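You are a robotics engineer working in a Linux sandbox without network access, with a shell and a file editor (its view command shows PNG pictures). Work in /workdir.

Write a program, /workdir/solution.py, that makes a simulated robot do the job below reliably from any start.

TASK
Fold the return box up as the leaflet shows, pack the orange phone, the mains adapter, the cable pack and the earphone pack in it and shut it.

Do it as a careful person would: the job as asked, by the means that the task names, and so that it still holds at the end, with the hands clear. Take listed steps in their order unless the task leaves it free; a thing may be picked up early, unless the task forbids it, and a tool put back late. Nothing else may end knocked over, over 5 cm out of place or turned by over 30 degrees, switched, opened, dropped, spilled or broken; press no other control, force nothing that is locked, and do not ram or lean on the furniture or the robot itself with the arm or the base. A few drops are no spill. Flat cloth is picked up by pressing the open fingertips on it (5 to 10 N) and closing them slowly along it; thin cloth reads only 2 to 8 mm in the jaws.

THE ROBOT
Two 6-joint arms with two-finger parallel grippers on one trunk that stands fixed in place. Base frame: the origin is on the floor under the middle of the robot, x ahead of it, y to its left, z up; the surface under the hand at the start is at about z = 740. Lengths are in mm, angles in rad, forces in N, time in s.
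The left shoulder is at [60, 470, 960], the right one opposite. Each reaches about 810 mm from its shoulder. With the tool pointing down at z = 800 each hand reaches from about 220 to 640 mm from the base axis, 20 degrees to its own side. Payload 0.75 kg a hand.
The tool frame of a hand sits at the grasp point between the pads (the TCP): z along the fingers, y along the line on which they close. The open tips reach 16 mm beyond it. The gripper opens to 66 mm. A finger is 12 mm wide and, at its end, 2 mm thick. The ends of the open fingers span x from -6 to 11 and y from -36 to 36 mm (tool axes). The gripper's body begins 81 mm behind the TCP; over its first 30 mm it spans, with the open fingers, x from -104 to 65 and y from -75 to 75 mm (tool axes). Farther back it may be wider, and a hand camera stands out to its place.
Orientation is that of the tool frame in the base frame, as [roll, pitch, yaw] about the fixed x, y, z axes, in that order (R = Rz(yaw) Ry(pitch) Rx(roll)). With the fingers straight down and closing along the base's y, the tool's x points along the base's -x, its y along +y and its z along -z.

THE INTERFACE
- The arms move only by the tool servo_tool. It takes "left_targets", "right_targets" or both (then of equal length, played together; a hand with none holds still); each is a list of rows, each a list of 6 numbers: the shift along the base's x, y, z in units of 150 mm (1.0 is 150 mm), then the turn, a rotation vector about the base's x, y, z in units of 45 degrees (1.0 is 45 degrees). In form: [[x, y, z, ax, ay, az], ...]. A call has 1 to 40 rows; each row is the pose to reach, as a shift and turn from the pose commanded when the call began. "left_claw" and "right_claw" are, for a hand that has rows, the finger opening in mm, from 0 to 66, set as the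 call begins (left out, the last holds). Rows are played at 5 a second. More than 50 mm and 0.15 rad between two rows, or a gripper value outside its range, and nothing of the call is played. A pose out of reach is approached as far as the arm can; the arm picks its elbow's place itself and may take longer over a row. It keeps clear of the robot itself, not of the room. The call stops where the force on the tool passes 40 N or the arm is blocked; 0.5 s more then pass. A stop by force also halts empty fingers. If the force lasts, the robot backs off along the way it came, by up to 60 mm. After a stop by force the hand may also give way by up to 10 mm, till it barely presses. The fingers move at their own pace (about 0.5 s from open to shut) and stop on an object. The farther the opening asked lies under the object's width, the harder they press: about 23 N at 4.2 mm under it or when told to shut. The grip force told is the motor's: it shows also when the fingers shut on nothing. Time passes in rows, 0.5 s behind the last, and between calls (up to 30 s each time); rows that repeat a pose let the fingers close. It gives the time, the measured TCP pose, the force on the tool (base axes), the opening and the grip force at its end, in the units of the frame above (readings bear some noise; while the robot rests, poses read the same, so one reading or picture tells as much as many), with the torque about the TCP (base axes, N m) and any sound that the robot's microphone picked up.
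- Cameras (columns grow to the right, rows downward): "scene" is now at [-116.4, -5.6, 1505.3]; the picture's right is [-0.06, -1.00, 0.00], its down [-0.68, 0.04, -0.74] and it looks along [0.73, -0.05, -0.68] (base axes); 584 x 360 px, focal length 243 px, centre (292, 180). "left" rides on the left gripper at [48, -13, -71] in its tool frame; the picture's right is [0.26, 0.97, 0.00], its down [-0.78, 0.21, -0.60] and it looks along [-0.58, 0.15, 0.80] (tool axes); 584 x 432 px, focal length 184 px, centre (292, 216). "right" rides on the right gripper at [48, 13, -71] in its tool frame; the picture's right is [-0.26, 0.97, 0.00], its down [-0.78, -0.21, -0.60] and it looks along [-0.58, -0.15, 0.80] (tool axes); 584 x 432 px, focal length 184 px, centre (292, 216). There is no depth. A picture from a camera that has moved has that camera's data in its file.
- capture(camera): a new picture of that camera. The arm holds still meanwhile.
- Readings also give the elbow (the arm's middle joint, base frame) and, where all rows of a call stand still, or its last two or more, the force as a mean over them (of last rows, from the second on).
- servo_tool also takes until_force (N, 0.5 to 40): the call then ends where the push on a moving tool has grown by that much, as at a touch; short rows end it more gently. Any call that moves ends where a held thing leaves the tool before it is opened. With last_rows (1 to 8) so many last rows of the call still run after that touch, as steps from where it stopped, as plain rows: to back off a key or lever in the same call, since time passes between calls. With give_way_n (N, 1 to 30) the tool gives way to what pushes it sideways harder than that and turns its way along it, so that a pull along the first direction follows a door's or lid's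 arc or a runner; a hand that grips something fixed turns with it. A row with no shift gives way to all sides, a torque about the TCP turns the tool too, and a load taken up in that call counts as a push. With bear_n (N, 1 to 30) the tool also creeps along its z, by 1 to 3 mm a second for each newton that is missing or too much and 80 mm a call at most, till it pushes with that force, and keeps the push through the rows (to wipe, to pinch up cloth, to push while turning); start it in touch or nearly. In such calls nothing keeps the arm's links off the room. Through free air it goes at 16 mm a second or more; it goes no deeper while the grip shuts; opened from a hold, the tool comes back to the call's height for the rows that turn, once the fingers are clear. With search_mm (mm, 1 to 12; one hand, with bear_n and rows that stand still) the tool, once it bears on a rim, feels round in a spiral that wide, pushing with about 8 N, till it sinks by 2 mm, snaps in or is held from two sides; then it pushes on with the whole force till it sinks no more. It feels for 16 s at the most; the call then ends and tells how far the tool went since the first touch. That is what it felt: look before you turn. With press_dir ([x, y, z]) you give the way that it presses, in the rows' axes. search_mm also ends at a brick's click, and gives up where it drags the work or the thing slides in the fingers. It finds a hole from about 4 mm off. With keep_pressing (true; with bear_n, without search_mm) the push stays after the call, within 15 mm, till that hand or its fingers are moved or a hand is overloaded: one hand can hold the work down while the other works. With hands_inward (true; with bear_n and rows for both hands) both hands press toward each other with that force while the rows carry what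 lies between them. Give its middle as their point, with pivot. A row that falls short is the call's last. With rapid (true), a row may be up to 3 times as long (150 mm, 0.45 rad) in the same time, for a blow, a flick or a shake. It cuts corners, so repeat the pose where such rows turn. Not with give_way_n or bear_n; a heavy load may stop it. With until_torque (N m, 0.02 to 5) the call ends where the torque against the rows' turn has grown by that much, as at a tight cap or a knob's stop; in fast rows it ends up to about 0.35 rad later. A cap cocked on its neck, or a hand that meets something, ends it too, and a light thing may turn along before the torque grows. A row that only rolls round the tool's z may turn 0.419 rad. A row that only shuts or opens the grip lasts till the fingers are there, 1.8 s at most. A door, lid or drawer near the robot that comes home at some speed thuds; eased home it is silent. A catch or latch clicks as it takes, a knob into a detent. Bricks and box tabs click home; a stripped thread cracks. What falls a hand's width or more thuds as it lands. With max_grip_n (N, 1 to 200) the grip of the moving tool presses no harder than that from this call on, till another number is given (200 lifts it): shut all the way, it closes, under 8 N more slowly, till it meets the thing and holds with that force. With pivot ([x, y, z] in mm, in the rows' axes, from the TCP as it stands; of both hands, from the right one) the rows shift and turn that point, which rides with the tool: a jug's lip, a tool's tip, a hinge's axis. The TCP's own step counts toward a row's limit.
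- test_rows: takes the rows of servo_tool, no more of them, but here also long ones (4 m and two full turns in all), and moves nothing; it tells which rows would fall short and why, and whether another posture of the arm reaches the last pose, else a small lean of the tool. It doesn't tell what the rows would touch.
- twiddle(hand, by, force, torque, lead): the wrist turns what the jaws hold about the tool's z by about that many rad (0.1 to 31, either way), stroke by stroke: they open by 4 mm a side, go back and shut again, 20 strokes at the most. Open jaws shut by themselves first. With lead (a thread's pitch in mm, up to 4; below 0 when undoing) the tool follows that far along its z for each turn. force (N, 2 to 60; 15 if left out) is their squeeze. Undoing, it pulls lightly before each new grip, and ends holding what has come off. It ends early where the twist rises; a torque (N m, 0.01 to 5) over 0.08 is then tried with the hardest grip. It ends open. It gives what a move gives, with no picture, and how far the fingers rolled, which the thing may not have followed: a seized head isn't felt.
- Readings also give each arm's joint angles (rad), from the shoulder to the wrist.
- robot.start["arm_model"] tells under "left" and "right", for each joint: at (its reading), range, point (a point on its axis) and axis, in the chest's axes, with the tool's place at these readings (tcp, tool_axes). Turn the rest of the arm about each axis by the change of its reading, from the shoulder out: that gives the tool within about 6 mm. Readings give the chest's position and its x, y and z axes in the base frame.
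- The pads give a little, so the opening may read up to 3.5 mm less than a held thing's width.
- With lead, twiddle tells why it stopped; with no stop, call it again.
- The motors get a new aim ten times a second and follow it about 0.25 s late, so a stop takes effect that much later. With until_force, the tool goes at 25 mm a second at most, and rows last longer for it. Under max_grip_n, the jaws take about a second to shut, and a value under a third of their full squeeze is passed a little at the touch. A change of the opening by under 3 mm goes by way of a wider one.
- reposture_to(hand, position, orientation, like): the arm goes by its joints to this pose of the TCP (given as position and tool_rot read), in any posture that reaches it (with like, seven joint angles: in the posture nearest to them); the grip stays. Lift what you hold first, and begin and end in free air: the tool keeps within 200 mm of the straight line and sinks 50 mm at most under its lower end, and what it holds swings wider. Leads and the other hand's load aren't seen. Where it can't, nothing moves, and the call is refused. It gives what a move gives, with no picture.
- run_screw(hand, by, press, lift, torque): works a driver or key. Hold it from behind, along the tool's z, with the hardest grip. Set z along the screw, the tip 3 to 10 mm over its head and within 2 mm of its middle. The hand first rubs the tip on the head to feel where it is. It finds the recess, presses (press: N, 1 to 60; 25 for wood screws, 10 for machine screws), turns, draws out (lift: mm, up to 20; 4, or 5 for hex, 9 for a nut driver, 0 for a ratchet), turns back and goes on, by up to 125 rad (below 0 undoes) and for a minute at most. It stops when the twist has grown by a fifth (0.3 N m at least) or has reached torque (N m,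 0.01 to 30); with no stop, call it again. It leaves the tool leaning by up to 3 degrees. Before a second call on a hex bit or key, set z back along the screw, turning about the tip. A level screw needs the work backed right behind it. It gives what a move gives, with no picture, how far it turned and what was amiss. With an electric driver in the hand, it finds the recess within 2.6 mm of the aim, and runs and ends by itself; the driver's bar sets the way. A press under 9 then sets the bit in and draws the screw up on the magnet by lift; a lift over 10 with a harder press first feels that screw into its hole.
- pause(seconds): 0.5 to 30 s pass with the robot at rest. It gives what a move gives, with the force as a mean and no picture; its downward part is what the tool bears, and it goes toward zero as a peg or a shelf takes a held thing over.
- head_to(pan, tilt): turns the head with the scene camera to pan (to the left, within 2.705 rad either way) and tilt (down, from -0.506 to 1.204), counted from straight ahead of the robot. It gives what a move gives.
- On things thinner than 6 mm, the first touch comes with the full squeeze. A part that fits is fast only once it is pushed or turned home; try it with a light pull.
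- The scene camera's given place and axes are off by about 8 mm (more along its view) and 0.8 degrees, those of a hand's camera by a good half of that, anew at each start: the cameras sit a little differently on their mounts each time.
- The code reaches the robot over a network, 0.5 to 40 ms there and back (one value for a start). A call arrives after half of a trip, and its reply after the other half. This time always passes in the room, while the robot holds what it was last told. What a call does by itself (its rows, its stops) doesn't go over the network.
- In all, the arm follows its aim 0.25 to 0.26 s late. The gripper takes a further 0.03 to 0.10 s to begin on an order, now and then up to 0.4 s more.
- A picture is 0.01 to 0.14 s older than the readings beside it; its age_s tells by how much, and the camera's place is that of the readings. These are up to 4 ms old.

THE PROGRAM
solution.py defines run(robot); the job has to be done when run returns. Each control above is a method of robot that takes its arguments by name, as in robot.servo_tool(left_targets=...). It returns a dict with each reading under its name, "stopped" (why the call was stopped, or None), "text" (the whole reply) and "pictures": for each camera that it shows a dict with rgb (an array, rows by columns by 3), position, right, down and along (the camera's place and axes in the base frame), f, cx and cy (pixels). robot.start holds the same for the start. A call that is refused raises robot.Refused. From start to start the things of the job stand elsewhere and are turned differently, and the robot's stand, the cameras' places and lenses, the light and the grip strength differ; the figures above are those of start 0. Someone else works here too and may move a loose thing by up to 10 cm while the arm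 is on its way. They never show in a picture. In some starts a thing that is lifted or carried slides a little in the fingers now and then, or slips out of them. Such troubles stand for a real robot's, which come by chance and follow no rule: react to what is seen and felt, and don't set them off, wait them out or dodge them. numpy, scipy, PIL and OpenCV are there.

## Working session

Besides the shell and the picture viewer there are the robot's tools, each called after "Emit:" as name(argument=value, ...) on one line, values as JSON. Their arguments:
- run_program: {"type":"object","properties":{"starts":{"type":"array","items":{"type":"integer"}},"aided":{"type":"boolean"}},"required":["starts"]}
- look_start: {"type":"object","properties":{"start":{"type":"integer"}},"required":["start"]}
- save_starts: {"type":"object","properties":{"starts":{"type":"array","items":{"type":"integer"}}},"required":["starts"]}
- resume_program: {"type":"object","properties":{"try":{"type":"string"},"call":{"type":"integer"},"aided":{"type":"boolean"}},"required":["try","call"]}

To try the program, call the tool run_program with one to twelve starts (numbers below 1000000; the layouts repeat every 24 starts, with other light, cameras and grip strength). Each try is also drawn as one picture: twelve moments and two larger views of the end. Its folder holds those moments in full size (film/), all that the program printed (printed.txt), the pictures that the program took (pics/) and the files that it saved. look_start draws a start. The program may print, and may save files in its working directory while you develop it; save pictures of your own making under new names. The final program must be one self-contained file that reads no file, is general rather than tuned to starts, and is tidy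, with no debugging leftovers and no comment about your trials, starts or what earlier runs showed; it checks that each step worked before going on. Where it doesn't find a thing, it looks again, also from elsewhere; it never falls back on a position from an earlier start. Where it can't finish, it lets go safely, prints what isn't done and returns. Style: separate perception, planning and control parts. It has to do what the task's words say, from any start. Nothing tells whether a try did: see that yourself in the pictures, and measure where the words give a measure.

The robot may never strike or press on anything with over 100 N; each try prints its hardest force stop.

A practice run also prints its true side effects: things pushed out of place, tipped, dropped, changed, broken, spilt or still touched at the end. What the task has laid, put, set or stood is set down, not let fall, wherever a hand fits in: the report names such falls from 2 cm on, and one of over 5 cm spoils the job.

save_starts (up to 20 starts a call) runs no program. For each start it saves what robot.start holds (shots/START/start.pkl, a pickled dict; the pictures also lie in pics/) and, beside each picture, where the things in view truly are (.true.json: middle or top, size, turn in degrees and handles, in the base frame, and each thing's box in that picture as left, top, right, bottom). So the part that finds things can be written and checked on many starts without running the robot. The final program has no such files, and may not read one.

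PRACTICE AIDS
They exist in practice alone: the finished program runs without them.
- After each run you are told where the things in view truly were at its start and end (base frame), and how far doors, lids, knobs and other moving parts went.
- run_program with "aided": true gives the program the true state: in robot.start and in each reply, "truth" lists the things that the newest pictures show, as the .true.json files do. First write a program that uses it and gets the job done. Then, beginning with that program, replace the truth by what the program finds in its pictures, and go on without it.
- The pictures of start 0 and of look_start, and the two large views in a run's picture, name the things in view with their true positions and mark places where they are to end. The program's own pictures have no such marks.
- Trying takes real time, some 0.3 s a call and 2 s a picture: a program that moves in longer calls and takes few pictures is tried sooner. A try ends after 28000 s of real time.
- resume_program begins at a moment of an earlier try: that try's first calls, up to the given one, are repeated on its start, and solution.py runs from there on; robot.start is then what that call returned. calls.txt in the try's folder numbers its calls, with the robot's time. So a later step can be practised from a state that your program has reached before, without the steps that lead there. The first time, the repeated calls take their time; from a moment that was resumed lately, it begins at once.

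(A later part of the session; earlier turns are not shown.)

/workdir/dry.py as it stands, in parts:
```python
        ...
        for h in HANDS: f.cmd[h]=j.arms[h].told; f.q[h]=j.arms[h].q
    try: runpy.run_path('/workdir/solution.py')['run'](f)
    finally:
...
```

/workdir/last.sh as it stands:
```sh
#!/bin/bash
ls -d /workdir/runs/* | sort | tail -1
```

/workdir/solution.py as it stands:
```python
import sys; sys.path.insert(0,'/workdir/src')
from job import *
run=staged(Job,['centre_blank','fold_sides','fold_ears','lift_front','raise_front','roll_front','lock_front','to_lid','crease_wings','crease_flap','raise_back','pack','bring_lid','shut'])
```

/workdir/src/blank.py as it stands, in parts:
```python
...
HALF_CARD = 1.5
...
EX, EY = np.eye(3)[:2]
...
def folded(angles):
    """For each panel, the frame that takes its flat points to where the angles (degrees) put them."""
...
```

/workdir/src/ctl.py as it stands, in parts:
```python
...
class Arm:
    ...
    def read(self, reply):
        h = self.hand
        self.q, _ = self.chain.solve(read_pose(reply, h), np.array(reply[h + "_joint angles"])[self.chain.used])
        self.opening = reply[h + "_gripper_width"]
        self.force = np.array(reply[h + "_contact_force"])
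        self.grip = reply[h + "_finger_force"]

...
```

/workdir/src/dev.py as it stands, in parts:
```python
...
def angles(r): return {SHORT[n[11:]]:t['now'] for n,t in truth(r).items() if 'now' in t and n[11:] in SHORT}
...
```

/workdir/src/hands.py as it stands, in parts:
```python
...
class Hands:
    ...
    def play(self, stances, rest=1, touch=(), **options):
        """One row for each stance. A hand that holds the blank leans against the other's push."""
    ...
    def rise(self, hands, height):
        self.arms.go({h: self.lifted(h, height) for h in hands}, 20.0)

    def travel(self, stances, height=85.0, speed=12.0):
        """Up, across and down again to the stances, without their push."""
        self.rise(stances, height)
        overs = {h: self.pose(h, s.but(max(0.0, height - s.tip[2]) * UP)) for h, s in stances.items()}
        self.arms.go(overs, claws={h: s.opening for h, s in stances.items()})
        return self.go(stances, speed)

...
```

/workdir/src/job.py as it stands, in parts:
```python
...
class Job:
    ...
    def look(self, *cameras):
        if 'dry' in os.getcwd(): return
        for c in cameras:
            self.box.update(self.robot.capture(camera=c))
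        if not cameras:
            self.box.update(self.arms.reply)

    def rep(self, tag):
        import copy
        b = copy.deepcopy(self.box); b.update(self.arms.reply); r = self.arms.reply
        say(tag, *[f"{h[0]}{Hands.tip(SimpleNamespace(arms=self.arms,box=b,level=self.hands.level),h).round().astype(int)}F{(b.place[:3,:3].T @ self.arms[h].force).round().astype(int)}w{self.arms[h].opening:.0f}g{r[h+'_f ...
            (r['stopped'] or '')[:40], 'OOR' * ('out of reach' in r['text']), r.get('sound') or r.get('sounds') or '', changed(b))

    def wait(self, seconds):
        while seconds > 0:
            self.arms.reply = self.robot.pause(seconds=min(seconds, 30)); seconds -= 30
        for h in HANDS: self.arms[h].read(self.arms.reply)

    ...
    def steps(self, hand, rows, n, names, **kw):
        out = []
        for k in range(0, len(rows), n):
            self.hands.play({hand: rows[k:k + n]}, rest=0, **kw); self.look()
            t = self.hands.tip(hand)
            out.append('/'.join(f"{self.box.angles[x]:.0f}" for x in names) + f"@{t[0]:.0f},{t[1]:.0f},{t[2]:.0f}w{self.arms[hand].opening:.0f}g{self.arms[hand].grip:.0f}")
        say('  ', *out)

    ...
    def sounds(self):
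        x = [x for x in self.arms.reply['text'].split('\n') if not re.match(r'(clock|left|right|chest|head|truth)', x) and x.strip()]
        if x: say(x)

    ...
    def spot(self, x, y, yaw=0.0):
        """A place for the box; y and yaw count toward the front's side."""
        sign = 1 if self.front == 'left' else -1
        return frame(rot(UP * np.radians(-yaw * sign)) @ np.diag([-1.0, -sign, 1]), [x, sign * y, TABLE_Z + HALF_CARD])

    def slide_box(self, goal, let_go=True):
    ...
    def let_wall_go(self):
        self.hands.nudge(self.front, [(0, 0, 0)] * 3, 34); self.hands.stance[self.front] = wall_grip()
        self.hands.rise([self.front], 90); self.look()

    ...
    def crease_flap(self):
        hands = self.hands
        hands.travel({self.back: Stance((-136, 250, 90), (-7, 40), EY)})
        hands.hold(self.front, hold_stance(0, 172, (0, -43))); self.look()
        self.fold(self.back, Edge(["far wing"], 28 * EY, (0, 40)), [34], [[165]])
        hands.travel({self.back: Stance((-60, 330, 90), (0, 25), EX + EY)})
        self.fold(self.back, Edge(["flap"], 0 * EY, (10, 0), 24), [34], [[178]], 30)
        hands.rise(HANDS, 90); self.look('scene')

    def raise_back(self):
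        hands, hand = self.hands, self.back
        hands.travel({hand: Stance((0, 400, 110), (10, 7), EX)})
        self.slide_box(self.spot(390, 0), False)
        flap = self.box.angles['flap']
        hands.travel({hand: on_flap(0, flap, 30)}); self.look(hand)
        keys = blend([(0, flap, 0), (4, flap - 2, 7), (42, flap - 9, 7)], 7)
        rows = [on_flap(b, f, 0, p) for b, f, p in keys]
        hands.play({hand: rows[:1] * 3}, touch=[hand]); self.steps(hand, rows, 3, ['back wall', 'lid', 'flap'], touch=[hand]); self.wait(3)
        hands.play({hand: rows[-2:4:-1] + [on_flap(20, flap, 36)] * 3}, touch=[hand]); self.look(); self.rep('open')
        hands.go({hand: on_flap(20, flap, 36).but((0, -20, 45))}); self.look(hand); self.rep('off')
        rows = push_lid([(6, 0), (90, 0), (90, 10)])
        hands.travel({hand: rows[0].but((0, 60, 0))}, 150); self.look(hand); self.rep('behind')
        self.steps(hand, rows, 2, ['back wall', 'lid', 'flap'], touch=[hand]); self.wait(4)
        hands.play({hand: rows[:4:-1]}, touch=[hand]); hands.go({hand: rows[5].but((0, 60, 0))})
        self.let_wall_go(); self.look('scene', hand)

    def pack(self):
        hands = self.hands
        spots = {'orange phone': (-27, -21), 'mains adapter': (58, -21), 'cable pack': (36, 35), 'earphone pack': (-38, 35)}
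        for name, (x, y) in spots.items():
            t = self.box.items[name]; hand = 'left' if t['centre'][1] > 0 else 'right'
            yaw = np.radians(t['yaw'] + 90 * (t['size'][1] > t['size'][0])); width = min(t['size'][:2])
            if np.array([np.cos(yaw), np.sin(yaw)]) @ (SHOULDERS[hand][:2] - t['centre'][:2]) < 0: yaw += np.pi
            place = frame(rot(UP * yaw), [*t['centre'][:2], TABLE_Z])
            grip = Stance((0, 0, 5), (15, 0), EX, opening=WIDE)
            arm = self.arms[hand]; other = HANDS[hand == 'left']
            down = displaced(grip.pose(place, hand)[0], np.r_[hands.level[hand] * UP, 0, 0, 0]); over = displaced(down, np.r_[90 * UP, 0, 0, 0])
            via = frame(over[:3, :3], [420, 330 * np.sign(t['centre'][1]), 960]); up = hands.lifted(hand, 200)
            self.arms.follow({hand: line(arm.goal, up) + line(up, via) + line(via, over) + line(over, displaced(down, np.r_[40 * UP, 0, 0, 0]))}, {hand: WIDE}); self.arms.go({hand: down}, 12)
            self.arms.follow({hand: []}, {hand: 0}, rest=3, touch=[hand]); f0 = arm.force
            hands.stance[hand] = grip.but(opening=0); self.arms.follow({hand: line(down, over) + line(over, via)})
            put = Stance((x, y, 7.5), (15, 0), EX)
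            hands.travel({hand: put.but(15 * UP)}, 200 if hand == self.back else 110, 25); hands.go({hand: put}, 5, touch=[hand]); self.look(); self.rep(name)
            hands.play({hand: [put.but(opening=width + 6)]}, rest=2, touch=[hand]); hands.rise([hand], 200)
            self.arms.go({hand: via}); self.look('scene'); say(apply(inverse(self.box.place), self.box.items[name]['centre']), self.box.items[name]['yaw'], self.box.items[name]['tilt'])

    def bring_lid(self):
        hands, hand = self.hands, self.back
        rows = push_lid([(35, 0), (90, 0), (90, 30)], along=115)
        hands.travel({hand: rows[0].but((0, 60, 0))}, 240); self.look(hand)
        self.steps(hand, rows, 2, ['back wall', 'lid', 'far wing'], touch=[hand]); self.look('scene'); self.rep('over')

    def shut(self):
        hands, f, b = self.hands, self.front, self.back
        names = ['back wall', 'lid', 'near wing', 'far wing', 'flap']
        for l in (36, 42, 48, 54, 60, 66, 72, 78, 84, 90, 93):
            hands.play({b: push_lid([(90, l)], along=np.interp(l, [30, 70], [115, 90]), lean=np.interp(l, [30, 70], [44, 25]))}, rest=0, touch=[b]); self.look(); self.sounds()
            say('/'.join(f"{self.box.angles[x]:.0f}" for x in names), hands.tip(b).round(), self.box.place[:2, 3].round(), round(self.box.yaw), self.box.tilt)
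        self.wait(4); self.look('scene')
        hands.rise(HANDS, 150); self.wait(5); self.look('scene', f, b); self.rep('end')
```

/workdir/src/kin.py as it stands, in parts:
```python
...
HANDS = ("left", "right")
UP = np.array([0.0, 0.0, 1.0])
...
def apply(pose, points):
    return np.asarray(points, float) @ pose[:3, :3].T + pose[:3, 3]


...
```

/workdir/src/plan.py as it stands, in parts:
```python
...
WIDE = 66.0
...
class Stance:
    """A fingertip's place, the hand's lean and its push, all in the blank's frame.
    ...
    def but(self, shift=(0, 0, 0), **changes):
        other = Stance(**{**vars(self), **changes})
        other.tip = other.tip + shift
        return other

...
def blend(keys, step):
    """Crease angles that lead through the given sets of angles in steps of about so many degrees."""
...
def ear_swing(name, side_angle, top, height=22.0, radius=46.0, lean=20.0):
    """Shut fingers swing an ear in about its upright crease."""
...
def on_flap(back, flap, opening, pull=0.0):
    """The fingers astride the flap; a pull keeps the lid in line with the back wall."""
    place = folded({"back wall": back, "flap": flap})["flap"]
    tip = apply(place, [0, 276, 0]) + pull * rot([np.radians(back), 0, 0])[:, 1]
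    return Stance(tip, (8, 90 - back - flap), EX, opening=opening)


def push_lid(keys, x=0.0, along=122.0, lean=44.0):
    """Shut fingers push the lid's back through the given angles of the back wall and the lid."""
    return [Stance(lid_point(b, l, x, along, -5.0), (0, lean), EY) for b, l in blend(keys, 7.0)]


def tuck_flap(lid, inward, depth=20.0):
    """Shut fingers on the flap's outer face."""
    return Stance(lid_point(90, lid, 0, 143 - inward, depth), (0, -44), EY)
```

```bash
cd /workdir; python - <<'E'
import re
s=open('src/job.py').read()
a=s.index("    def raise_back(self):"); b=s.index("    def pack(self):")
s=s[:a]+'''    def push_ears(self):
        hands, hand = self.hands, self.back
        hands.travel({hand: Stance((0, 200, 110), (10, 20), EY)})
        self.slide_box(self.spot(390, 0), False)
        for side in SIDES:
            name = f"{side} back ear"
            rows = ear_swing(name, 90, 164)[8:]
            hands.travel({hand: rows[0]})
            self.steps(hand, rows, 4, [name, f'{side} side'], touch=[hand]); self.wait(4)
            hands.play({hand: rows[-2:-10:-1]}, touch=[hand]); self.look(hand)

    def raise_back(self):
        hands, hand = self.hands, self.back
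        flap = self.box.angles['flap']
        hands.travel({hand: on_flap(0, flap, 30)}); self.look(hand)
        keys = blend([(0, flap, 0), (4, flap - 2, 5), (42, flap - 9, 5)], 7)
        rows = [on_flap(b, f, 0, p) for b, f, p in keys]
        hands.play({hand: rows[:1] * 3}, touch=[hand]); self.steps(hand, rows, 3, ['back wall', 'lid', 'flap'], touch=[hand]); self.wait(3); self.look('scene'); self.rep('lifted')
        hands.play({hand: rows[-2:4:-1] + [on_flap(20, flap, 36)] * 3}, touch=[hand]); self.look(); self.rep('open')
        hands.go({hand: on_flap(20, flap, 36).but((0, -20, 45))}); self.look(hand); self.rep('off')
        rows = push_lid([(6, 0), (90, 0), (92, 10)])
        hands.travel({hand: rows[0].but((0, 60, 0))}, 150); self.look(hand); self.rep('behind')
        self.steps(hand, rows, 2, ['back wall', 'lid', 'flap'], touch=[hand]); self.wait(4)
        hands.play({hand: rows[:4:-1]}, touch=[hand]); hands.go({hand: rows[5].but((0, 60, 0))})
        self.let_wall_go(); self.look('scene', hand)

'''+s[b:]
open('src/job.py','w').write(s)
s=open('solution.py').read().replace("'raise_back','pack','bring_lid','shut'","'push_ears','raise_back'")
open('solution.py','w').write(s)
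E
python dry.py 0 | tail -8; cat /tmp/dry/out.txt | tail -12
```

```text
call 20 gap 17 ['push_ears', 'steps']
call 21 gap 8 ['push_ears', 'steps']
call 22 gap 5 ['push_ears', 'steps']
call 23 gap 2 ['push_ears', 'steps']
call 24 gap 4 ['push_ears']
left min [ 0.7  0.4  1.3 -0.1  0.5 -1.3] max [0.9 0.8 1.8 0.9 1.1 1. ] last [ 0.9  0.6  1.3 -0.1  1.1  0.9] minabs q4 0.5
right min [ 0.1 -0.   1.  -0.5  0.5 -2.5] max [1.  0.9 2.2 1.4 1.7 1. ] last [ 0.2  0.2  2.2  1.1  0.9 -2.2] minabs q4 0.48
50 calls
slid l[16 58 21]F[ 1 -1 -6]w0g0 r[ -1 200 125]F[ 1 -1 -6]w0g0    [404 126 181] FW90 WT81 IW98 flap101 NS89 NFE89 NBE78 NW99 FS89 FFE90 FBE81 FW94
   78/89@54,82,19w0g0 78/89@56,53,19w0g0 78/89@73,31,19w0g0 78/89@79,29,23w0g0
   81/89@-53,81,18w0g0 81/89@-54,53,18w0g0 81/89@-74,31,17w0g0 81/89@-80,30,17w0g0
== push_ears call 503 clock 664.9 out [390 0 181.3] FW90? WT81 IW98 flap101 NS89 NFE89? NBE78 NW99 FS89 FFE90? FBE81 FW94
   0/-0/101@-4,257,37w0g0 0/-0/101@-1,246,77w0g0 0/-0/101@-1,217,122w0g0 0/-0/101@-1,204,135w0g0
lifted l[16 58 21]F[ 1 -1 -6]w0g0 r[ 20 330 135]F[ 1 -1 -6]w0g0    [404 126 181]
open l[16 58 21]F[ 1 -1 -6]w0g0 r[ 22 366 73]F[ 1 -1 -6]w36g0    [404 126 181]
off l[16 58 21]F[ 1 -1 -6]w0g0 r[ 19 343 131]F[ 1 -1 -6]w36g0    [404 126 181]
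behind l[16 58 21]F[ 1 -1 -6]w0g0 r[ 24 431 8]F[ 1 -1 -6]w0g0    [404 126 181]
   0/-0/101@0,240,38w0g0 0/-0/101@-2,229,76w0g0 0/-0/101@-1,209,109w0g0 0/-0/101@-0,183,138w0g0 0/-0/101@-1,152,159w0g0 0/-0/101@1,117,161w0g0 0/-0/101@1,79,165w0g0 0/-0/101@1,51,163w0g0
== raise_back call 531 clock 664.9 out [390 0 181.3] FW90? WT81 IW98 flap101 NS89 NFE89? NBE78 NW99 FS89 FFE90? FBE81 FW94
```

Emit:
resume_program(try="062_start0", call=477, aided=true)

```text
start 0: the program ran to its end; ended at 673 s after 4 calls; force stops 1, the hardest at 40 N; side effects: none; picture: runs/064_start0/film.png
truly, at the start (base frame, mm): return box middle [408.0, 26.0, 741.0], turned 165.0 degrees; orange phone middle [404.0, 377.0, 748.0], turned 114.0 degrees; return box inside top [408.0, 24.0, 743.0], turned 165.0 degrees; mains adapter middle [635.0, 276.0, 751.0], turned 11.0 degrees; cable pack middle [383.0, -351.0, 750.0], turned -24.0 degrees; earphone pack middle [629.0, -350.0, 749.0], turned 174.0 degrees; return box right front ear middle [314.0, 154.0, 741.0], turned to -0.0 degrees (shut 90.0, open 0.0); return box right side middle [288.0, 57.0, 741.0], turned to 0.0 degrees (shut 90.0, open 0.0); return box front wall middle [433.0, 122.0, 741.0], turned to -0.0 degrees (shut 90.0, open 0.0); return box wall top middle [440.0, 149.0, 741.0], turned to -0.0 degrees (shut 90.0, open 0.0); return box inner wall middle [447.0, 175.0, 741.0], turned to -0.0 degrees (shut 90.0, open 0.0); return box lid middle [359.0, -160.0, 741.0], turned to -0.0 degrees (shut 90.0, open 0.0); return box right lid wing middle [249.0, -134.0, 741.0], turned to 0.0 degrees (shut 90.0, open 0.0); return box lid flap middle [337.0, -246.0, 741.0], turned to 0.0 degrees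 (shut 90.0, open 0.0); return box right back ear middle [264.0, -38.0, 741.0], turned to 0.0 degrees (shut 90.0, open 0.0); return box back wall middle [383.0, -70.0, 741.0], turned to -0.0 degrees (shut 90.0, open 0.0)
truly, at the end (base frame, mm): return box middle [404.0, 126.0, 742.0], turned -179.0 degrees; mains adapter middle [635.0, 276.0, 751.0], turned 11.0 degrees; cable pack middle [383.0, -351.0, 750.0], turned -24.0 degrees; return box lid middle [409.0, -67.0, 742.0], turned to -0.0 degrees (shut 90.0, open 0.0); return box lid flap middle [410.0, -132.0, 761.0], turned to 100.9 degrees (shut 90.0, open 0.0); return box back wall middle [406.0, 27.0, 742.0], turned to 0.0 degrees (shut 90.0, open 0.0); return box right lid wing middle [317.0, -72.0, 760.0], turned to 99.2 degrees (shut 90.0, open 0.0); return box left lid wing middle [502.0, -67.0, 760.0], turned to 94.1 degrees (shut 90.0, open 0.0); return box right back ear middle [333.0, 48.0, 767.0], turned to 78.5 degrees (shut 90.0, open 0.0); return box right side middle [304.0, 123.0, 766.0], turned to 88.7 degrees (shut 90.0, open 0.0); leaflet middle [784.0, -54.0, 873.0], turned -93.0 degrees
truly, parts that move: return box right front ear turns from 90 (shut) to 0 (open) degrees: -0 at the start, -0 to -0 on the way, -0 at the end; return box right side turns from 90 (shut) to 0 (open) degrees: 0 at the start, 0 to 88.7 on the way, 88.7 at the end; return box front wall turns from 90 (shut) to 0 (open) degrees: -0 at the start, -0 to -0 on the way, -0 at the end; return box wall top turns from 90 (shut) to 0 (open) degrees: -0 at the start, -0 to 80.9 on the way, 80.9 at the end; return box inner wall turns from 90 (shut) to 0 (open) degrees: -0 at the start, -0 to -0 on the way, -0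 at the end; return box lid turns from 90 (shut) to 0 (open) degrees: -0 at the start, -0 to -0 on the way, -0 at the end; return box right lid wing turns from 90 (shut) to 0 (open) degrees: 0 at the start, 0 to 99.2 on the way, 99.2 at the end; return box lid flap turns from 90 (shut) to 0 (open) degrees: 0 at the start, 0 to 100.9 on the way, 100.9 at the end
```

```bash
cd /workdir; cat $(./last.sh)/out.txt
```

```text
STOP stopped in row 2 (right hand): the force on the tool passed its limit at 40 N (the readings are from after the stop) (hand on the other arm); the commanded pose is now the measured one
Traceback (most recent call last):
  File "/workdir/src/hands.py", line 74, in go
    return self.arms.go({h: self.pose(h, s) for h, s in stances.items()}, speed, **options)
           ~~~~~~~~~~~~^^^^^^^^^^^^^^^^^^^^^^^^^^^^^^^^^^^^^^^^^^^^^^^^^^^^^^^^^^^^^^^^^^^^
  File "/workdir/src/ctl.py", line 208, in go
    return self.follow({h: line(self.arm[h].goal, g, speed) for h, g in goals.items()}, **options)
           ~~~~~~~~~~~^^^^^^^^^^^^^^^^^^^^^^^^^^^^^^^^^^^^^^^^^^^^^^^^^^^^^^^^^^^^^^^^^^^^^^^^^^^^
  File "/workdir/src/ctl.py", line 148, in follow
    stopped = self.play(commands, claws or {}, extras)
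  File "/workdir/src/ctl.py", line 193, in play
    raise Stopped(stopped)
ctl.Stopped: stopped in row 2 (right hand): the force on the tool passed its limit at 40 N (the readings are from after the stop) (hand on the other arm); the commanded pose is now the measured one

failed l[ -1 172 89]F[ 4 -3 -1]w66g0 r[-45 241 115]F[ 2 1 -1]w0g0 stopped in row 2 (right hand): the force   [404 126 181] FW90 WT81 IW98 flap101 NS89 NFE89 NBE78 NW99 FS89 FFE90 FBE81 FW94
```

```bash
cd /workdir; sed -i 's/hands.travel({hand: Stance((0, 200, 110), (10, 20), EY)})/hands.travel({hand: Stance((0, 400, 110), (10, 7), EX)})/; s/rows = ear_swing(name, 90, 164)\[8:\]/rows = ear_swing(name, 90, 164, lean=35)[8:]/' src/job.py; python dry.py 0 | tail -18
```

```text
resume at call 477
call 14 gap 28 ['push_ears', 'steps']
call 16 gap 29 ['push_ears']
call 22 gap 25 ['push_ears', 'steps']
call 23 gap 28 ['push_ears', 'steps']
left min [ 0.7  0.4  1.3 -0.1  0.5 -1.3] max [0.9 0.8 1.8 0.9 1.1 1. ] last [ 0.9  0.6  1.3 -0.1  1.1  0.9] minabs q4 0.5
right min [ 0.1 -0.   1.2 -0.5  0.4 -2.5] max [0.9 0.9 2.2 1.4 1.7 1. ] last [ 0.2  0.2  2.2  1.1  0.9 -2.2] minabs q4 0.37
50 calls
```

Emit:
resume_program(try="062_start0", call=477, aided=true)

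```text
start 0: the program ran to its end; ended at 768 s after 63 calls; force stops 0; side effects: none; picture: runs/065_start0/film.png
truly, at the start (base frame, mm): return box middle [408.0, 26.0, 741.0], turned 165.0 degrees; orange phone middle [404.0, 377.0, 748.0], turned 114.0 degrees; return box inside top [408.0, 24.0, 743.0], turned 165.0 degrees; mains adapter middle [635.0, 276.0, 751.0], turned 11.0 degrees; cable pack middle [383.0, -351.0, 750.0], turned -24.0 degrees; earphone pack middle [629.0, -350.0, 749.0], turned 174.0 degrees; return box right front ear middle [314.0, 154.0, 741.0], turned to -0.0 degrees (shut 90.0, open 0.0); return box right side middle [288.0, 57.0, 741.0], turned to 0.0 degrees (shut 90.0, open 0.0); return box front wall middle [433.0, 122.0, 741.0], turned to -0.0 degrees (shut 90.0, open 0.0); return box wall top middle [440.0, 149.0, 741.0], turned to -0.0 degrees (shut 90.0, open 0.0); return box inner wall middle [447.0, 175.0, 741.0], turned to -0.0 degrees (shut 90.0, open 0.0); return box lid middle [359.0, -160.0, 741.0], turned to -0.0 degrees (shut 90.0, open 0.0); return box right lid wing middle [249.0, -134.0, 741.0], turned to 0.0 degrees (shut 90.0, open 0.0); return box lid flap middle [337.0, -246.0, 741.0], turned to 0.0 degrees (shut 90.0, open 0.0); return box right back ear middle [264.0, -38.0, 741.0], turned to 0.0 degrees (shut 90.0, open 0.0); return box back wall middle [383.0, -70.0, 741.0], turned to -0.0 degrees (shut 90.0, open 0.0)
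truly, at the end (base frame, mm): cable pack middle [383.0, -351.0, 750.0], turned -24.0 degrees; return box lid flap middle [389.0, -184.0, 888.0], turned to 95.8 degrees (shut 90.0, open 0.0); return box lid middle [389.0, -156.0, 824.0], turned to 11.6 degrees (shut 90.0, open 0.0); return box right lid wing middle [298.0, -144.0, 839.0], turned to 99.1 degrees (shut 90.0, open 0.0); return box left lid wing middle [483.0, -144.0, 839.0], turned to 94.1 degrees (shut 90.0, open 0.0); return box back wall middle [389.0, -92.0, 757.0], turned to 38.0 degrees (shut 90.0, open 0.0); leaflet middle [784.0, -54.0, 873.0], turned -93.0 degrees
truly, parts that move: return box right front ear turns from 90 (shut) to 0 (open) degrees: -0 at the start, -0 to -0 on the way, -0 at the end; return box right side turns from 90 (shut) to 0 (open) degrees: 0 at the start, 0 to 88.9 on the way, 88.9 at the end; return box front wall turns from 90 (shut) to 0 (open) degrees: -0 at the start, -0 to -0 on the way, -0 at the end; return box wall top turns from 90 (shut) to 0 (open) degrees: -0 at the start, -0 to 81.5 on the way, 81.3 at the end; return box inner wall turns from 90 (shut) to 0 (open) degrees: -0 at the start, -0 to 99.1 on the way, 97.8 at the end; return box lid turns from 90 (shut) to 0 (open) degrees: -0 at the start, -1.1 to 28.7 on the way, 11.6 at the end; return box right lid wing turns from 90 (shut) to 0 (open) degrees: 0 at the start, 0 to 99.2 on the way, 99.1 at the end; return box lid flap turns from 90 (shut) to 0 (open) degrees: 0 at the start, 0 to 100.9 on the way, 95.8 at the end
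```

```bash
cd /workdir; cat $(./last.sh)/out.txt
```

```text
slid l[ -2 -70 24]F[ 9 -12 2]w9g23 r[-30 275 112]F[2 2 1]w0g18    [387 1 180] FW90 WT81 IW99 flap101 NS89 NFE89 NBE78 NW99 FS89 FFE90 FBE81 FW94
   82/89@52,82,21w0g19 114/89@54,54,22w0g19 151/89@72,34,22w0g18 161/89@77,30,21w0g18
   84/89@-54,82,22w0g18 122/89@-55,51,22w0g18 160/89@-73,31,21w0g18 166/89@-76,28,21w0g18
== push_ears call 505 clock 715.7 out [388 -1 179.8] FW90? WT81 IW99 flap101 NS89 NFE89? NBE94 NW99 FS89 FFE90? FBE98 FW94
   2/1/98@0,257,28w2g23 10/7/95@0,246,79w2g23 21/12/92@1,221,126w2g23 27/12/91@1,209,140w2g23
lifted l[ -1 -70 23]F[ 0 -2 4]w9g23 r[ 1 209 140]F[ 7 11 0]w2g22    [387 -1 180] t4 z746 BW27 lid12 flap91 NBE94 FBE98
open l[ -2 -71 23]F[0 0 4]w9g23 r[ -2 241 78]F[7 9 2]w36g0    [387 -2 179] BW7 lid-1 flap96
off l[ -2 -71 23]F[ 0 -1 3]w9g23 r[ -2 222 121]F[ 0 2 -6]w36g0    [387 -2 179]
behind l[ -2 -71 23]F[1 0 4]w9g23 r[ 1 304 13]F[7 0 4]w0g18    [387 -2 179]
   11/-0/96@1,260,26w0g18 16/12/96@1,246,70w0g18 21/27/96@1,214,105w0g18 32/29/96@-1,184,134w0g18 43/29/96@-11,153,154w0g18 56/29/96@-2,119,167w0g18 69/27/96@-2,82,172w0g18 79/26/96@-1,54,170w0g18
== raise_back call 539 clock 765.8 out [390 1 179.8] FW90? WT81 IW98 BW38 lid12 flap96 NS89 NFE89? NBE94? NW99 FS89 FFE90? FBE98? FW94
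```

```bash
cd /workdir; python - <<'E'
s=open('src/job.py').read()
s=s.replace("rows = push_lid([(35, 0), (90, 0), (90, 30)], along=115)","rows = push_lid([(38, 10), (92, 24), (92, 32)], along=110)")
s=s.replace("hands.play({b: push_lid([(90, l)], along=np.interp(l, [30, 70], [115, 90]), lean=np.interp(l, [30, 70], [44, 25]))}, rest=0, touch=[b])","hands.play({b: push_lid([(90, l)], along=np.interp(l, [30, 70], [110, 90]), lean=np.interp(l, [30, 70], [44, 25]))}, rest=0, touch=[b])")
open('src/job.py','w').write(s)
s=open('solution.py').read().replace("'raise_back'","'raise_back','pack','bring_lid','shut'")
open('solution.py','w').write(s)
E
echo "065 raise_back" > from.txt; python dry.py 0 | tail -8
```

```text
resume at call 539
left min [ 0.3 -0.   0.6 -0.5  0.4 -1.2] max [1.1 1.1 2.2 0.3 1.4 1.3] last [ 0.3  0.   1.9  0.3  1.1 -1.2] minabs q4 0.36
right min [ 0.2 -0.2  0.9 -0.5  0.4 -2.1] max [1.1 0.9 2.3 1.2 1.4 1.4] last [ 0.9  0.6  1.2  0.3  1.  -0.8] minabs q4 0.36
66 calls
```

Emit:
resume_program(try="065_start0", call=539, aided=true)

```text
start 0: the program ran to its end; ended at 890 s after 63 calls; force stops 0; side effects: rb box lid is still touched; picture: runs/066_start0/film.png
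truly, at the start (base frame, mm): return box middle [408.0, 26.0, 741.0], turned 165.0 degrees; orange phone middle [404.0, 377.0, 748.0], turned 114.0 degrees; return box inside top [408.0, 24.0, 743.0], turned 165.0 degrees; mains adapter middle [635.0, 276.0, 751.0], turned 11.0 degrees; cable pack middle [383.0, -351.0, 750.0], turned -24.0 degrees; earphone pack middle [629.0, -350.0, 749.0], turned 174.0 degrees; return box right front ear middle [314.0, 154.0, 741.0], turned to -0.0 degrees (shut 90.0, open 0.0); return box right side middle [288.0, 57.0, 741.0], turned to 0.0 degrees (shut 90.0, open 0.0); return box front wall middle [433.0, 122.0, 741.0], turned to -0.0 degrees (shut 90.0, open 0.0); return box wall top middle [440.0, 149.0, 741.0], turned to -0.0 degrees (shut 90.0, open 0.0); return box inner wall middle [447.0, 175.0, 741.0], turned to -0.0 degrees (shut 90.0, open 0.0); return box lid middle [359.0, -160.0, 741.0], turned to -0.0 degrees (shut 90.0, open 0.0); return box right lid wing middle [249.0, -134.0, 741.0], turned to 0.0 degrees (shut 90.0, open 0.0); return box lid flap middle [337.0, -246.0, 741.0], turned to 0.0 degrees (shut 90.0, open 0.0); return box right back ear middle [264.0, -38.0, 741.0], turned to 0.0 degrees (shut 90.0, open 0.0); return box back wall middle [383.0, -70.0, 741.0], turned to -0.0 degrees (shut 90.0, open 0.0)
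truly, at the end (base frame, mm): cable pack middle [351.0, 127.0, 753.0], turned 3.0 degrees; return box lid middle [384.0, 119.0, 853.0], turned to 24.6 degrees (shut 90.0, open 0.0); return box lid flap middle [381.0, 165.0, 905.0], turned to 95.8 degrees (shut 90.0, open 0.0); return box left lid wing middle [476.0, 142.0, 848.0], turned to 94.0 degrees (shut 90.0, open 0.0); return box right lid wing middle [291.0, 131.0, 848.0], turned to 99.0 degrees (shut 90.0, open 0.0); return box back wall middle [386.0, 89.0, 766.0], turned to 90.5 degrees (shut 90.0, open 0.0); leaflet middle [784.0, -54.0, 873.0], turned -93.0 degrees
truly, parts that move: return box right front ear turns from 90 (shut) to 0 (open) degrees: -0 at the start, -0 to -0 on the way, -0 at the end; return box right side turns from 90 (shut) to 0 (open) degrees: 0 at the start, 0 to 88.9 on the way, 88.8 at the end; return box front wall turns from 90 (shut) to 0 (open) degrees: -0 at the start, -0 to -0 on the way, -0 at the end; return box wall top turns from 90 (shut) to 0 (open) degrees: -0 at the start, -0 to 81.5 on the way, 81.3 at the end; return box inner wall turns from 90 (shut) to 0 (open) degrees: -0 at the start, -0 to 99.1 on the way, 97.8 at the end; return box lid turns from 90 (shut) to 0 (open) degrees: -0 at the start, -1.1 to 29.1 on the way, 24.6 at the end; return box right lid wing turns from 90 (shut) to 0 (open) degrees: 0 at the start, 0 to 99.2 on the way, 99 at the end; return box lid flap turns from 90 (shut) to 0 (open) degrees: 0 at the start, 0 to 100.9 on the way, 95.8 at the end
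```

```bash
cd /workdir; cat $(./last.sh)/out.txt
```

```text
orange phone l[-26 -21 6]F[0 0 4]w45g23 r[ 0 271 104]F[-3 -1 -4]w0g18    [390 3 180] FW90 WT81 IW98 BW38 lid12 flap96 NS89 NFE89 NBE94 NW99 FS89 FFE90 FBE98 FW94
[-26.2 -16.7   9.5] 90.0 0
mains adapter l[ 59 -21 8]F[0 1 3]w37g23 r[ -1 278 106]F[-2 0 -2]w0g18    [390 9 180]
[ 59.3 -20.9  12.5] 89.0 0
cable pack l[ -30 -320 205]F[ 4 -1 1]w44g0 r[35 34 14]F[2 3 9]w44g23    [389 11 179] BW35
[32.3 32.6 11.5] 0.0 0
earphone pack l[ -42 -325 204]F[ 1 -1 0]w44g0 r[-39 34 9]F[4 8 5]w42g23    [386 5 181] BW31
[-39.8  34.4  10.5] -179.0 0
== pack call 587 clock 870.3 out [386 5 180.6] FW90? WT81 IW98 BW31 lid11 flap96 NS89? NFE89? NBE94? NW99 FS89? FFE90? FBE84 FW94
   38/12/94@-0,202,123w0g18 46/14/94@-1,177,142w0g18 54/15/94@1,155,152w0g18 76/19/94@-1,82,155w0g18 86/21/94@-2,52,154w0g18 90/27/94@-1,29,147w0g18 90/25/94@-1,33,143w0g18
over l[ -52 -210 204]F[ 1 -1 1]w44g0 r[ -1 33 143]F[11 12 1]w0g18    [383 117 183] BW90 lid25 FBE90
== bring_lid call 599 clock 885.5 out [383 117 182.9] FW90? WT81 IW98 BW90 lid26 flap96 NS89 NFE89? NBE94? NW99 FS89 FFE90? FBE90? FW94
90/29/99/94/96 [ -1.  27. 140.] [383. 129.] 183 0
90/24/99/94/96 [ -1.  42. 132.] [381. 163.] 183 0
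Traceback (most recent call last):
  File "/workdir/src/devjob.py", line 37, in run
    getattr(job,name)(); say('==',name,'call',base+rec.n,'clock',job.arms.reply['clock'],'out',job.box)
    ~~~~~~~~~~~~~~~~~^^
  File "/workdir/src/job.py", line 286, in shut
    hands.play({b: push_lid([(90, l)], along=np.interp(l, [30, 70], [110, 90]), lean=np.interp(l, [30, 70], [44, 25]))}, rest=0, touch=[b]); self.look(); self.sounds()
    ~~~~~~~~~~^^^^^^^^^^^^^^^^^^^^^^^^^^^^^^^^^^^^^^^^^^^^^^^^^^^^^^^^^^^^^^^^^^^^^^^^^^^^^^^^^^^^^^^^^^^^^^^^^^^^^^^^^^^^^^^^^^^^^^^^^^^^^
  File "/workdir/src/hands.py", line 53, in play
    stopped = self.arms.follow(paths, claws, push, touch, rest if end == count else 0, **options)
  File "/workdir/src/ctl.py", line 139, in follow
    raise OutOfReach(f"{hand} hand at {pose[:3, 3].round()}")
ctl.OutOfReach: right hand at [382. 154. 876.]

failed l[ -53 -165 204]F[1 0 0]w44g0 r[ -1 42 132]F[12 15 0]w0g18    [381 163 183]
```

```bash
cd /workdir; python - <<'E'
s=open('src/plan.py').read()
a=s.index("def tuck_flap(")
s=s[:a]+'''def backstop(end):
    """Both fingertips stand against the front wall (-1) or the back wall (1) from outside."""
    return Stance((0, end * 81, 28), (0, end * 38), EY, opening=WIDE)


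def astride_corner(lid, flap, gap=0.0, on_lid=24.0, on_flap=23.0, push=0.0):
    """One fingertip lies on the lid and one on the flap, on either side of their crease."""
    frames = folded({"back wall": 89, "lid": lid, "flap": flap})
    inner = apply(frames["lid"], [0, 261 - on_lid, -HALF_CARD - gap])
    outer = apply(frames["flap"], [0, 261 + on_flap, -HALF_CARD - gap])
    span = inner - outer
    return Stance(outer, (0, -np.degrees(np.arctan2(span[2], span[1]))), EX, -EY, np.linalg.norm(span), (0, push, -push))
'''
open('src/plan.py','w').write(s)
s=open('src/job.py').read()
s=s.replace('[34], [[178]], 30)','[34], [[126]], 30)')
s=s.replace("rows = push_lid([(6, 0), (90, 0), (92, 10)])","rows = push_lid([(6, 0), (20, 20), (92, 20)])")
s=s.replace("'cable pack': (36, 35), 'earphone pack': (-38, 35)}","'cable pack': (36, 35), 'earphone pack': (-38, 35)}; offs = {'cable pack': -18, 'earphone pack': 14}")
s=s.replace("grip = Stance((0, 0, 5), (15, 0), EX, opening=WIDE)","off = offs.get(name, 0); lean = 5 if off else 15; grip = Stance((off, 0, 5), (lean, 0), EX, opening=WIDE)")
s=s.replace("put = Stance((x, y, 7.5), (15, 0), EX)","put = Stance((x + off, y, 7.5), (lean, 0), EX)")
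a=s.index("    def bring_lid(self):")
s=s[:a]+'''    def bring_lid(self):
        hands, hand = self.hands, self.back
        a = self.box.angles
        rows = push_lid([(a['back wall'] - 6, a['lid']), (92, 24)], along=110) + push_lid([(92, 30), (91, 45)], along=95) + push_lid([(90, 52), (89, 64)], along=80, lean=40)
        hands.travel({self.front: backstop(-1).but(-8 * EY)}, 120); hands.go({self.front: backstop(-1)}, 5)
        hands.travel({hand: rows[0].but((0, 60, 0))}, 240); self.look(hand)
        self.steps(hand, rows, 3, ['back wall', 'lid', 'far wing'], touch=[hand]); self.look('scene'); self.rep('over')

    def shut(self):
        hands, f, b = self.hands, self.front, self.back
        names = ['back wall', 'lid', 'flap']
        flap = self.box.angles['flap']
        hands.go({f: backstop(-1).but((0, -50, 10))})
        hands.travel({f: astride_corner(64, flap, 6)}, 140, 8); self.look(f); self.rep('astride')
        for l, p in ((64, flap), (64, 85), (64, 100), (64, 114), (68, 114), (72, 114), (76, 114), (79, 114)):
            rows = {f: [astride_corner(l, p, push=2)], b: push_lid([(89, l)], along=80, lean=40)}
            hands.play(rows, rest=1, touch=[f, b]); self.look(); self.rep('/'.join(f"{self.box.angles[x]:.0f}" for x in names))
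        self.look(f)
        hands.play({f: [astride_corner(79, 90, 6)]}, touch=[f]); hands.rise([f], 110); self.rep('free')
        hands.play({b: [s.but(push=-5 * UP) for s in push_lid([(89, 80), (89, 92)], along=80, lean=40)]}); self.sounds(); self.rep('down')
        self.wait(4); self.look('scene')
        hands.rise(HANDS, 150); self.rep('up'); self.wait(20); self.look('scene', f, b); self.rep('end')
'''
open('src/job.py','w').write(s)
E
echo "062 crease_wings" > from.txt; python dry.py 0 | tail -28
```

```text
resume at call 384
call 72 gap 29 ['crease_flap', 'fold', 'sweep']
call 90 gap 26 ['push_ears', 'steps']
call 92 gap 27 ['push_ears']
call 98 gap 27 ['push_ears', 'steps']
call 99 gap 30 ['push_ears', 'steps']
call 123 gap 19 ['raise_back', 'steps']
call 124 gap 19 ['raise_back']
call 190 gap 1 ['shut']
call 191 gap 5 ['shut']
call 192 gap 5 ['shut']
call 193 gap 4 ['shut']
call 194 gap 14 ['shut']
call 195 gap 21 ['shut']
call 196 gap 21 ['shut']
call 197 gap 22 ['shut']
call 198 gap 24 ['shut']
call 199 gap 25 ['shut']
call 200 gap 18 ['shut']
call 201 gap 28 ['shut']
call 202 gap 29 ['shut']
call 203 gap 23 ['shut']
left min [ 0.3 -0.   0.6 -0.5  0.4 -2.1] max [1.1 1.1 2.2 1.5 1.4 1.3] last [0.7 0.4 1.6 0.5 0.8 0.5] minabs q4 0.35
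right min [ 0.1 -0.1  0.7 -0.3  0.4 -2.6] max [1.  1.  2.2 1.5 1.6 1.1] last [ 0.8  0.5  1.5  0.8  0.7 -1.2] minabs q4 0.36
203 calls
```

```bash
cd /workdir; sed -i 's/along=80, lean=40/along=55, lean=44/g; s/push_lid(\[(92, 30), (91, 45)\], along=95)/push_lid([(92, 30), (91, 38)], along=90) + push_lid([(91, 45)], along=70)/' src/job.py; python dry.py 0 | tail -12
```

```text
call 92 gap 27 ['push_ears']
call 98 gap 27 ['push_ears', 'steps']
call 99 gap 30 ['push_ears', 'steps']
call 123 gap 19 ['raise_back', 'steps']
call 124 gap 19 ['raise_back']
call 190 gap 19 ['shut']
call 191 gap 21 ['shut']
call 192 gap 18 ['shut']
call 193 gap 27 ['shut']
left min [ 0.3 -0.   0.6 -0.5  0.4 -2.1] max [1.1 1.1 2.2 1.5 1.4 1.3] last [0.7 0.4 1.6 0.5 0.8 0.5] minabs q4 0.35
right min [ 0.1 -0.1  0.7 -0.3  0.4 -2.6] max [1.  1.  2.2 1.5 1.6 1.1] last [ 0.7  0.4  1.6  0.9  0.7 -1.4] minabs q4 0.36
203 calls
```

Emit:
resume_program(try="062_start0", call=384, aided=true)

```text
start 0: the program ran to its end; ended at 941 s after 245 calls; force stops 0; side effects: rb box lid is still touched; picture: runs/067_start0/film.png
truly, at the start (base frame, mm): return box middle [408.0, 26.0, 741.0], turned 165.0 degrees; orange phone middle [404.0, 377.0, 748.0], turned 114.0 degrees; return box inside top [408.0, 24.0, 743.0], turned 165.0 degrees; mains adapter middle [635.0, 276.0, 751.0], turned 11.0 degrees; cable pack middle [383.0, -351.0, 750.0], turned -24.0 degrees; earphone pack middle [629.0, -350.0, 749.0], turned 174.0 degrees; return box right front ear middle [314.0, 154.0, 741.0], turned to -0.0 degrees (shut 90.0, open 0.0); return box right side middle [288.0, 57.0, 741.0], turned to 0.0 degrees (shut 90.0, open 0.0); return box front wall middle [433.0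, 122.0, 741.0], turned to -0.0 degrees (shut 90.0, open 0.0); return box wall top middle [440.0, 149.0, 741.0], turned to -0.0 degrees (shut 90.0, open 0.0); return box inner wall middle [447.0, 175.0, 741.0], turned to -0.0 degrees (shut 90.0, open 0.0); return box lid middle [359.0, -160.0, 741.0], turned to -0.0 degrees (shut 90.0, open 0.0); return box right lid wing middle [249.0, -134.0, 741.0], turned to 0.0 degrees (shut 90.0, open 0.0); return box lid flap middle [337.0, -246.0, 741.0], turned to 0.0 degrees (shut 90.0, open 0.0); return box right back ear middle [264.0, -38.0, 741.0], turned to 0.0 degrees (shut 90.0, open 0.0); return box back wall middle [383.0, -70.0, 741.0], turned to -0.0 degrees (shut 90.0, open 0.0)
truly, at the end (base frame, mm): return box middle [379.0, -23.0, 741.0], turned 176.0 degrees; orange phone middle [412.0, -1.0, 751.0], turned 82.0 degrees; return box inside top [379.0, -25.0, 743.0], turned 176.0 degrees; mains adapter middle [322.0, 5.0, 754.0], turned 86.0 degrees; cable pack middle [346.0, -57.0, 753.0], turned -4.0 degrees; earphone pack middle [415.0, -63.0, 752.0], turned 175.0 degrees; return box lid flap middle [380.0, -14.0, 894.0], turned to 71.5 degrees (shut 90.0, open 0.0); return box lid middle [376.0, -73.0, 844.0], turned to 55.2 degrees (shut 90.0, open 0.0); return box right lid wing middle [285.0, -50.0, 836.0], turned to 98.7 degrees (shut 90.0, open 0.0); return box left lid wing middle [471.0, -64.0, 836.0], turned to 91.7 degrees (shut 90.0, open 0.0); return box wall top middle [385.0, 48.0, 791.0], turned to 83.5 degrees (shut 90.0, open 0.0); return box inner wall middle [385.0, 44.0, 767.0], turned to 95.6 degrees (shut 90.0, open 0.0); return box front wall middle [385.0, 51.0, 766.0], turned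 to 89.4 degrees (shut 90.0, open 0.0); return box left side middle [479.0, -31.0, 766.0], turned to 88.9 degrees (shut 90.0, open 0.0); return box right side middle [280.0, -16.0, 766.0], turned to 88.9 degrees (shut 90.0, open 0.0); leaflet middle [784.0, -54.0, 873.0], turned -93.0 degrees
truly, parts that move: return box right front ear turns from 90 (shut) to 0 (open) degrees: -0 at the start, -0 to -0 on the way, -0 at the end; return box right side turns from 90 (shut) to 0 (open) degrees: 0 at the start, 0 to 88.9 on the way, 88.9 at the end; return box front wall turns from 90 (shut) to 0 (open) degrees: -0 at the start, -0 to 90.5 on the way, 89.4 at the end; return box wall top turns from 90 (shut) to 0 (open) degrees: -0 at the start, -0 to 83.5 on the way, 83.5 at the end; return box inner wall turns from 90 (shut) to 0 (open) degrees: -0 at the start, -0 to 99.2 on the way, 95.6 at the end; return box lid turns from 90 (shut) to 0 (open) degrees: -0 at the start, -0.6 to 77.6 on the way, 55.2 at the end; return box right lid wing turns from 90 (shut) to 0 (open) degrees: 0 at the start, 0 to 170.1 on the way, 98.7 at the end; return box lid flap turns from 90 (shut) to 0 (open) degrees: 0 at the start, 0 to 124.5 on the way, 71.5 at the end
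```

```bash
cd /workdir; cat $(./last.sh)/out.txt | cut -c1-240
```

```text
shut [] l[ -1 174 1]F[ 3 1 26]w66g0 r[-133 221 -2]F[-12 -4 2]w35g4    [405 122 181] FW90 WT81 IW98 NS89 NFE89 NBE79 NW99 FS89 FFE90 FBE81
   19@-131,221,11w27g7 14@-106,209,24w12g0 14@-94,211,20w0g18 14@-90,211,20w0g18 14@-88,212,21w0g18
waited l[ -1 173 1]F[ 7 5 28]w66g0 r[-88 211 22]F[-12 -5 -6]w0g18    [406 122 180] FW14
let go False l[ -1 173 1]F[ 9 2 28]w66g0 r[-150 220 29]F[12 6 4]w66g0    [406 122 180]
top l[ 0 173 2]F[ 1 4 25]w66g0 r[-66 221 13]F[-5 0 5]w66g0    [407 122 180] FW156
held l[ 0 173 2]F[ 1 5 25]w66g0 r[-65 221 12]F[-3 0 5]w66g0    [407 122 180] FW159
back l[ 0 173 2]F[-3 7 25]w66g0 r[-101 219 31]F[12 5 4]w66g0    [407 122 180] FW92
shut ['right'] l[ -1 174 2]F[-1 1 27]w66g0 r[ -2 300 -2]F[15 21 14]w50g7    [406 123 180]
   0@-2,300,-1w46g8 6@-2,300,3w46g9 12@-2,300,7w46g9 26@-2,297,16w46g9 9@2,257,30w23g0
waited l[ -1 176 1]F[ 0 -9 27]w66g0 r[ 2 245 33]F[-1 -2 -1]w0g18    [401 127 182] flap9
let go False l[ -1 176 1]F[-1 -9 28]w66g0 r[ -2 311 28]F[-9 -8 -6]w66g0    [401 127 182]
shut ['right'] l[ -1 176 1]F[-1 -7 28]w66g0 r[ -2 300 -1]F[16 20 15]w47g6    [401 127 182]
   10@-2,300,0w43g9 19@-2,298,6w42g10 30@-3,295,13w41g9 80@1,267,26w23g2 96@1,259,29w9g2
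waited l[ -1 176 1]F[-3 -8 28]w66g0 r[ 1 257 30]F[ 3 9 -2]w5g8    [401 127 183] flap99
let go True l[ -1 176 1]F[-2 -8 29]w66g0 r[ 0 310 28]F[-10 -7 -6]w66g0    [401 127 183] flap53
top l[ -1 176 1]F[ 2 -3 27]w66g0 r[ 0 245 25]F[8 9 7]w25g1    [401 127 183] flap122
held l[ -1 176 1]F[ 0 -3 27]w66g0 r[ 0 244 24]F[5 8 5]w25g1    [401 127 183] flap124
back l[ -1 176 1]F[ 4 -4 29]w66g0 r[ -2 284 22]F[8 7 2]w24g0    [401 127 183] flap71
== crease_flap call 477 clock 662.0 out [401 125 182.7] FW90? WT81 IW98? flap71 NS89 NFE89? NBE78 NW99 FS89 FFE90? FBE81 FW92
slid l[ -1 -71 24]F[ 9 -13 2]w9g23 r[-33 274 111]F[-4 -2 -1]w0g17    [387 -0 180]
   81/89@52,82,21w0g17 114/89@53,54,21w0g17 151/89@72,34,23w0g17 161/89@77,30,22w0g17
   84/89@-54,81,22w0g17 122/89@-55,51,21w0g17 160/89@-73,31,21w0g17 166/89@-76,28,21w0g17
== push_ears call 505 clock 712.7 out [388 -2 179.7] FW90 WT81 IW99 flap71? NS89 NFE89? NBE94 NW99? FS89 FFE90? FBE98 FW92
   0/1/68@3,265,27w2g23 0/8/66@2,255,79w2g23 0/12/63@1,232,129w2g22 0/13/61@1,220,145w2g23
lifted l[ -1 -63 23]F[ 0 -1 2]w9g23 r[ 0 219 145]F[7 9 0]w2g23    [388 5 180] t3 z745 lid13 flap61 NBE94 FBE98
open l[ -1 -70 22]F[ 1 -1 1]w9g23 r[ 2 244 80]F[7 7 1]w36g0    [389 -1 180] lid1 flap72
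off l[ -1 -70 22]F[ 0 -1 2]w9g23 r[ -1 228 123]F[-1 0 -7]w36g0    [389 -1 180] lid-1
behind l[ -2 -70 22]F[-1 -1 2]w9g23 r[ 0 305 13]F[8 1 5]w0g18    [389 -2 180] BW8
   12/1/71@1,256,26w0g18 19/9/71@1,242,64w0g18 29/12/71@-3,219,93w0g18 41/12/71@-3,192,123w0g18 50/12/71@-3,164,145w0g18 64/12/71@-3,128,163w0g18 77/11/71@-2,92,171w0g18 91/10/71@-3,53,169w0g18 91/19/71@-2,36,165w0g18
== raise_back call 540 clock 762.5 out [389 -1 180.0] FW90 WT81 IW98 BW44? lid7 flap71 NS89 NFE89? NBE94? NW99 FS89 FFE90? FBE97 FW92
orange phone l[-27 -21 7]F[-1 1 4]w45g23 r[ -3 276 94]F[-4 0 -3]w0g18    [389 -1 180] BW44 lid7 flap71
[-29.4 -17.2   9.5] 88.0 0
mains adapter l[ 59 -21 7]F[0 0 4]w37g22 r[-13 283 96]F[-2 -1 -2]w0g18    [387 7 178]
[ 59.4 -21.1  12.5] 87.0 0
cable pack l[ -20 -322 205]F[2 0 0]w44g0 r[18 35 8]F[-2 -4 3]w44g23    [386 9 177]
[30.6 36.4 11.5] -3.0 0
earphone pack l[ -20 -322 205]F[ 2 -1 0]w44g0 r[-23 36 9]F[-2 -4 7]w43g23    [386 9 177]
[-38.5  36.   10.5] 177.0 0
== pack call 588 clock 867.0 out [386 9 177.1] FW90 WT81 IW98 BW42 lid6 flap71 NS89? NFE89? NBE94? NW99 FS89? FFE90? FBE97? FW92
   50/7/92@0,174,123w0g18 66/9/92@-2,128,148w0g18 83/11/92@2,79,158w0g18 91/24/92@-1,30,150w0g18 91/37/92@-1,20,123w0g18 91/52/92@-1,29,86w0g18 91/58/92@-1,26,82w0g18
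over l[ -2 -81 27]F[ 1 -2 3]w66g0 r[-1 26 82]F[6 8 6]w0g18    [387 8 177] BW91 lid58
== bring_lid call 604 clock 890.6 out [387 8 176.9] FW90 WT82 IW97 BW91 lid58 flap70 NS89 NFE89? NBE94? NW99 FS89 FFE90? FBE97 FW92
astride l[ -1 -68 101]F[-3 3 4]w47g0 r[-1 25 81]F[5 5 6]w0g18    [387 8 177]
90/62/76 l[ 0 -64 98]F[-7 5 4]w40g1 r[-1 25 79]F[5 8 3]w0g18    [387 8 177] lid62 flap76
89/65/79 l[ -1 -63 92]F[-11 12 -1]w36g0 r[-4 21 79]F[1 4 4]w0g18    [384 4 177] lid65 flap79
85/70/84 l[ -1 -58 91]F[-11 9 -1]w33g1 r[-3 24 79]F[-8 -8 -6]w0g18    [383 2 177] BW85 lid70 flap84
85/71/89 l[ -1 -56 89]F[-11 7 -2]w28g0 r[-3 22 79]F[-6 -8 -5]w0g18    [381 -3 177] flap89
85/74/89 l[ -2 -58 81]F[-2 0 5]w28g1 r[-3 19 77]F[-7 -7 -5]w0g18    [380 -9 177] lid74
86/77/89 l[ -1 -61 72]F[-2 1 5]w28g0 r[-3 16 74]F[-8 -9 -3]w0g18    [378 -15 177] lid77
86/78/90 l[ -2 -61 68]F[-2 -3 11]w28g1 r[-3 16 73]F[-7 -7 -2]w0g19    [378 -20 176]
86/78/92 l[ -2 -61 66]F[ 1 -3 13]w28g2 r[-3 16 73]F[-7 -8 -3]w0g18    [379 -25 176] WT83 IW96 flap92
free l[ 1 -72 116]F[-5 5 -5]w44g0 r[-3 16 73]F[-6 -5 -2]w0g19    [379 -26 176] flap90
down l[ 0 -72 117]F[-4 4 -3]w44g0 r[-2 13 72]F[ 9 11 22]w0g18    [379 -26 176] BW90 lid73 flap95
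up l[ -2 -71 157]F[ 0 1 -7]w44g0 r[ 0 16 149]F[-2 -2 -6]w0g18    [379 -25 176] BW86 lid78 flap92
end l[ -3 -67 163]F[-4 3 -3]w44g0 r[ 0 16 155]F[-2 -3 -3]w0g18    [380 -23 176] BW71 lid55 flap72
== shut call 628 clock 938.4 out [380 -23 175.7] FW89 WT84 IW96 BW71 lid55 flap72 NS89 NFE89? NBE94? NW99 FS89 FFE90? FBE97? FW92
```

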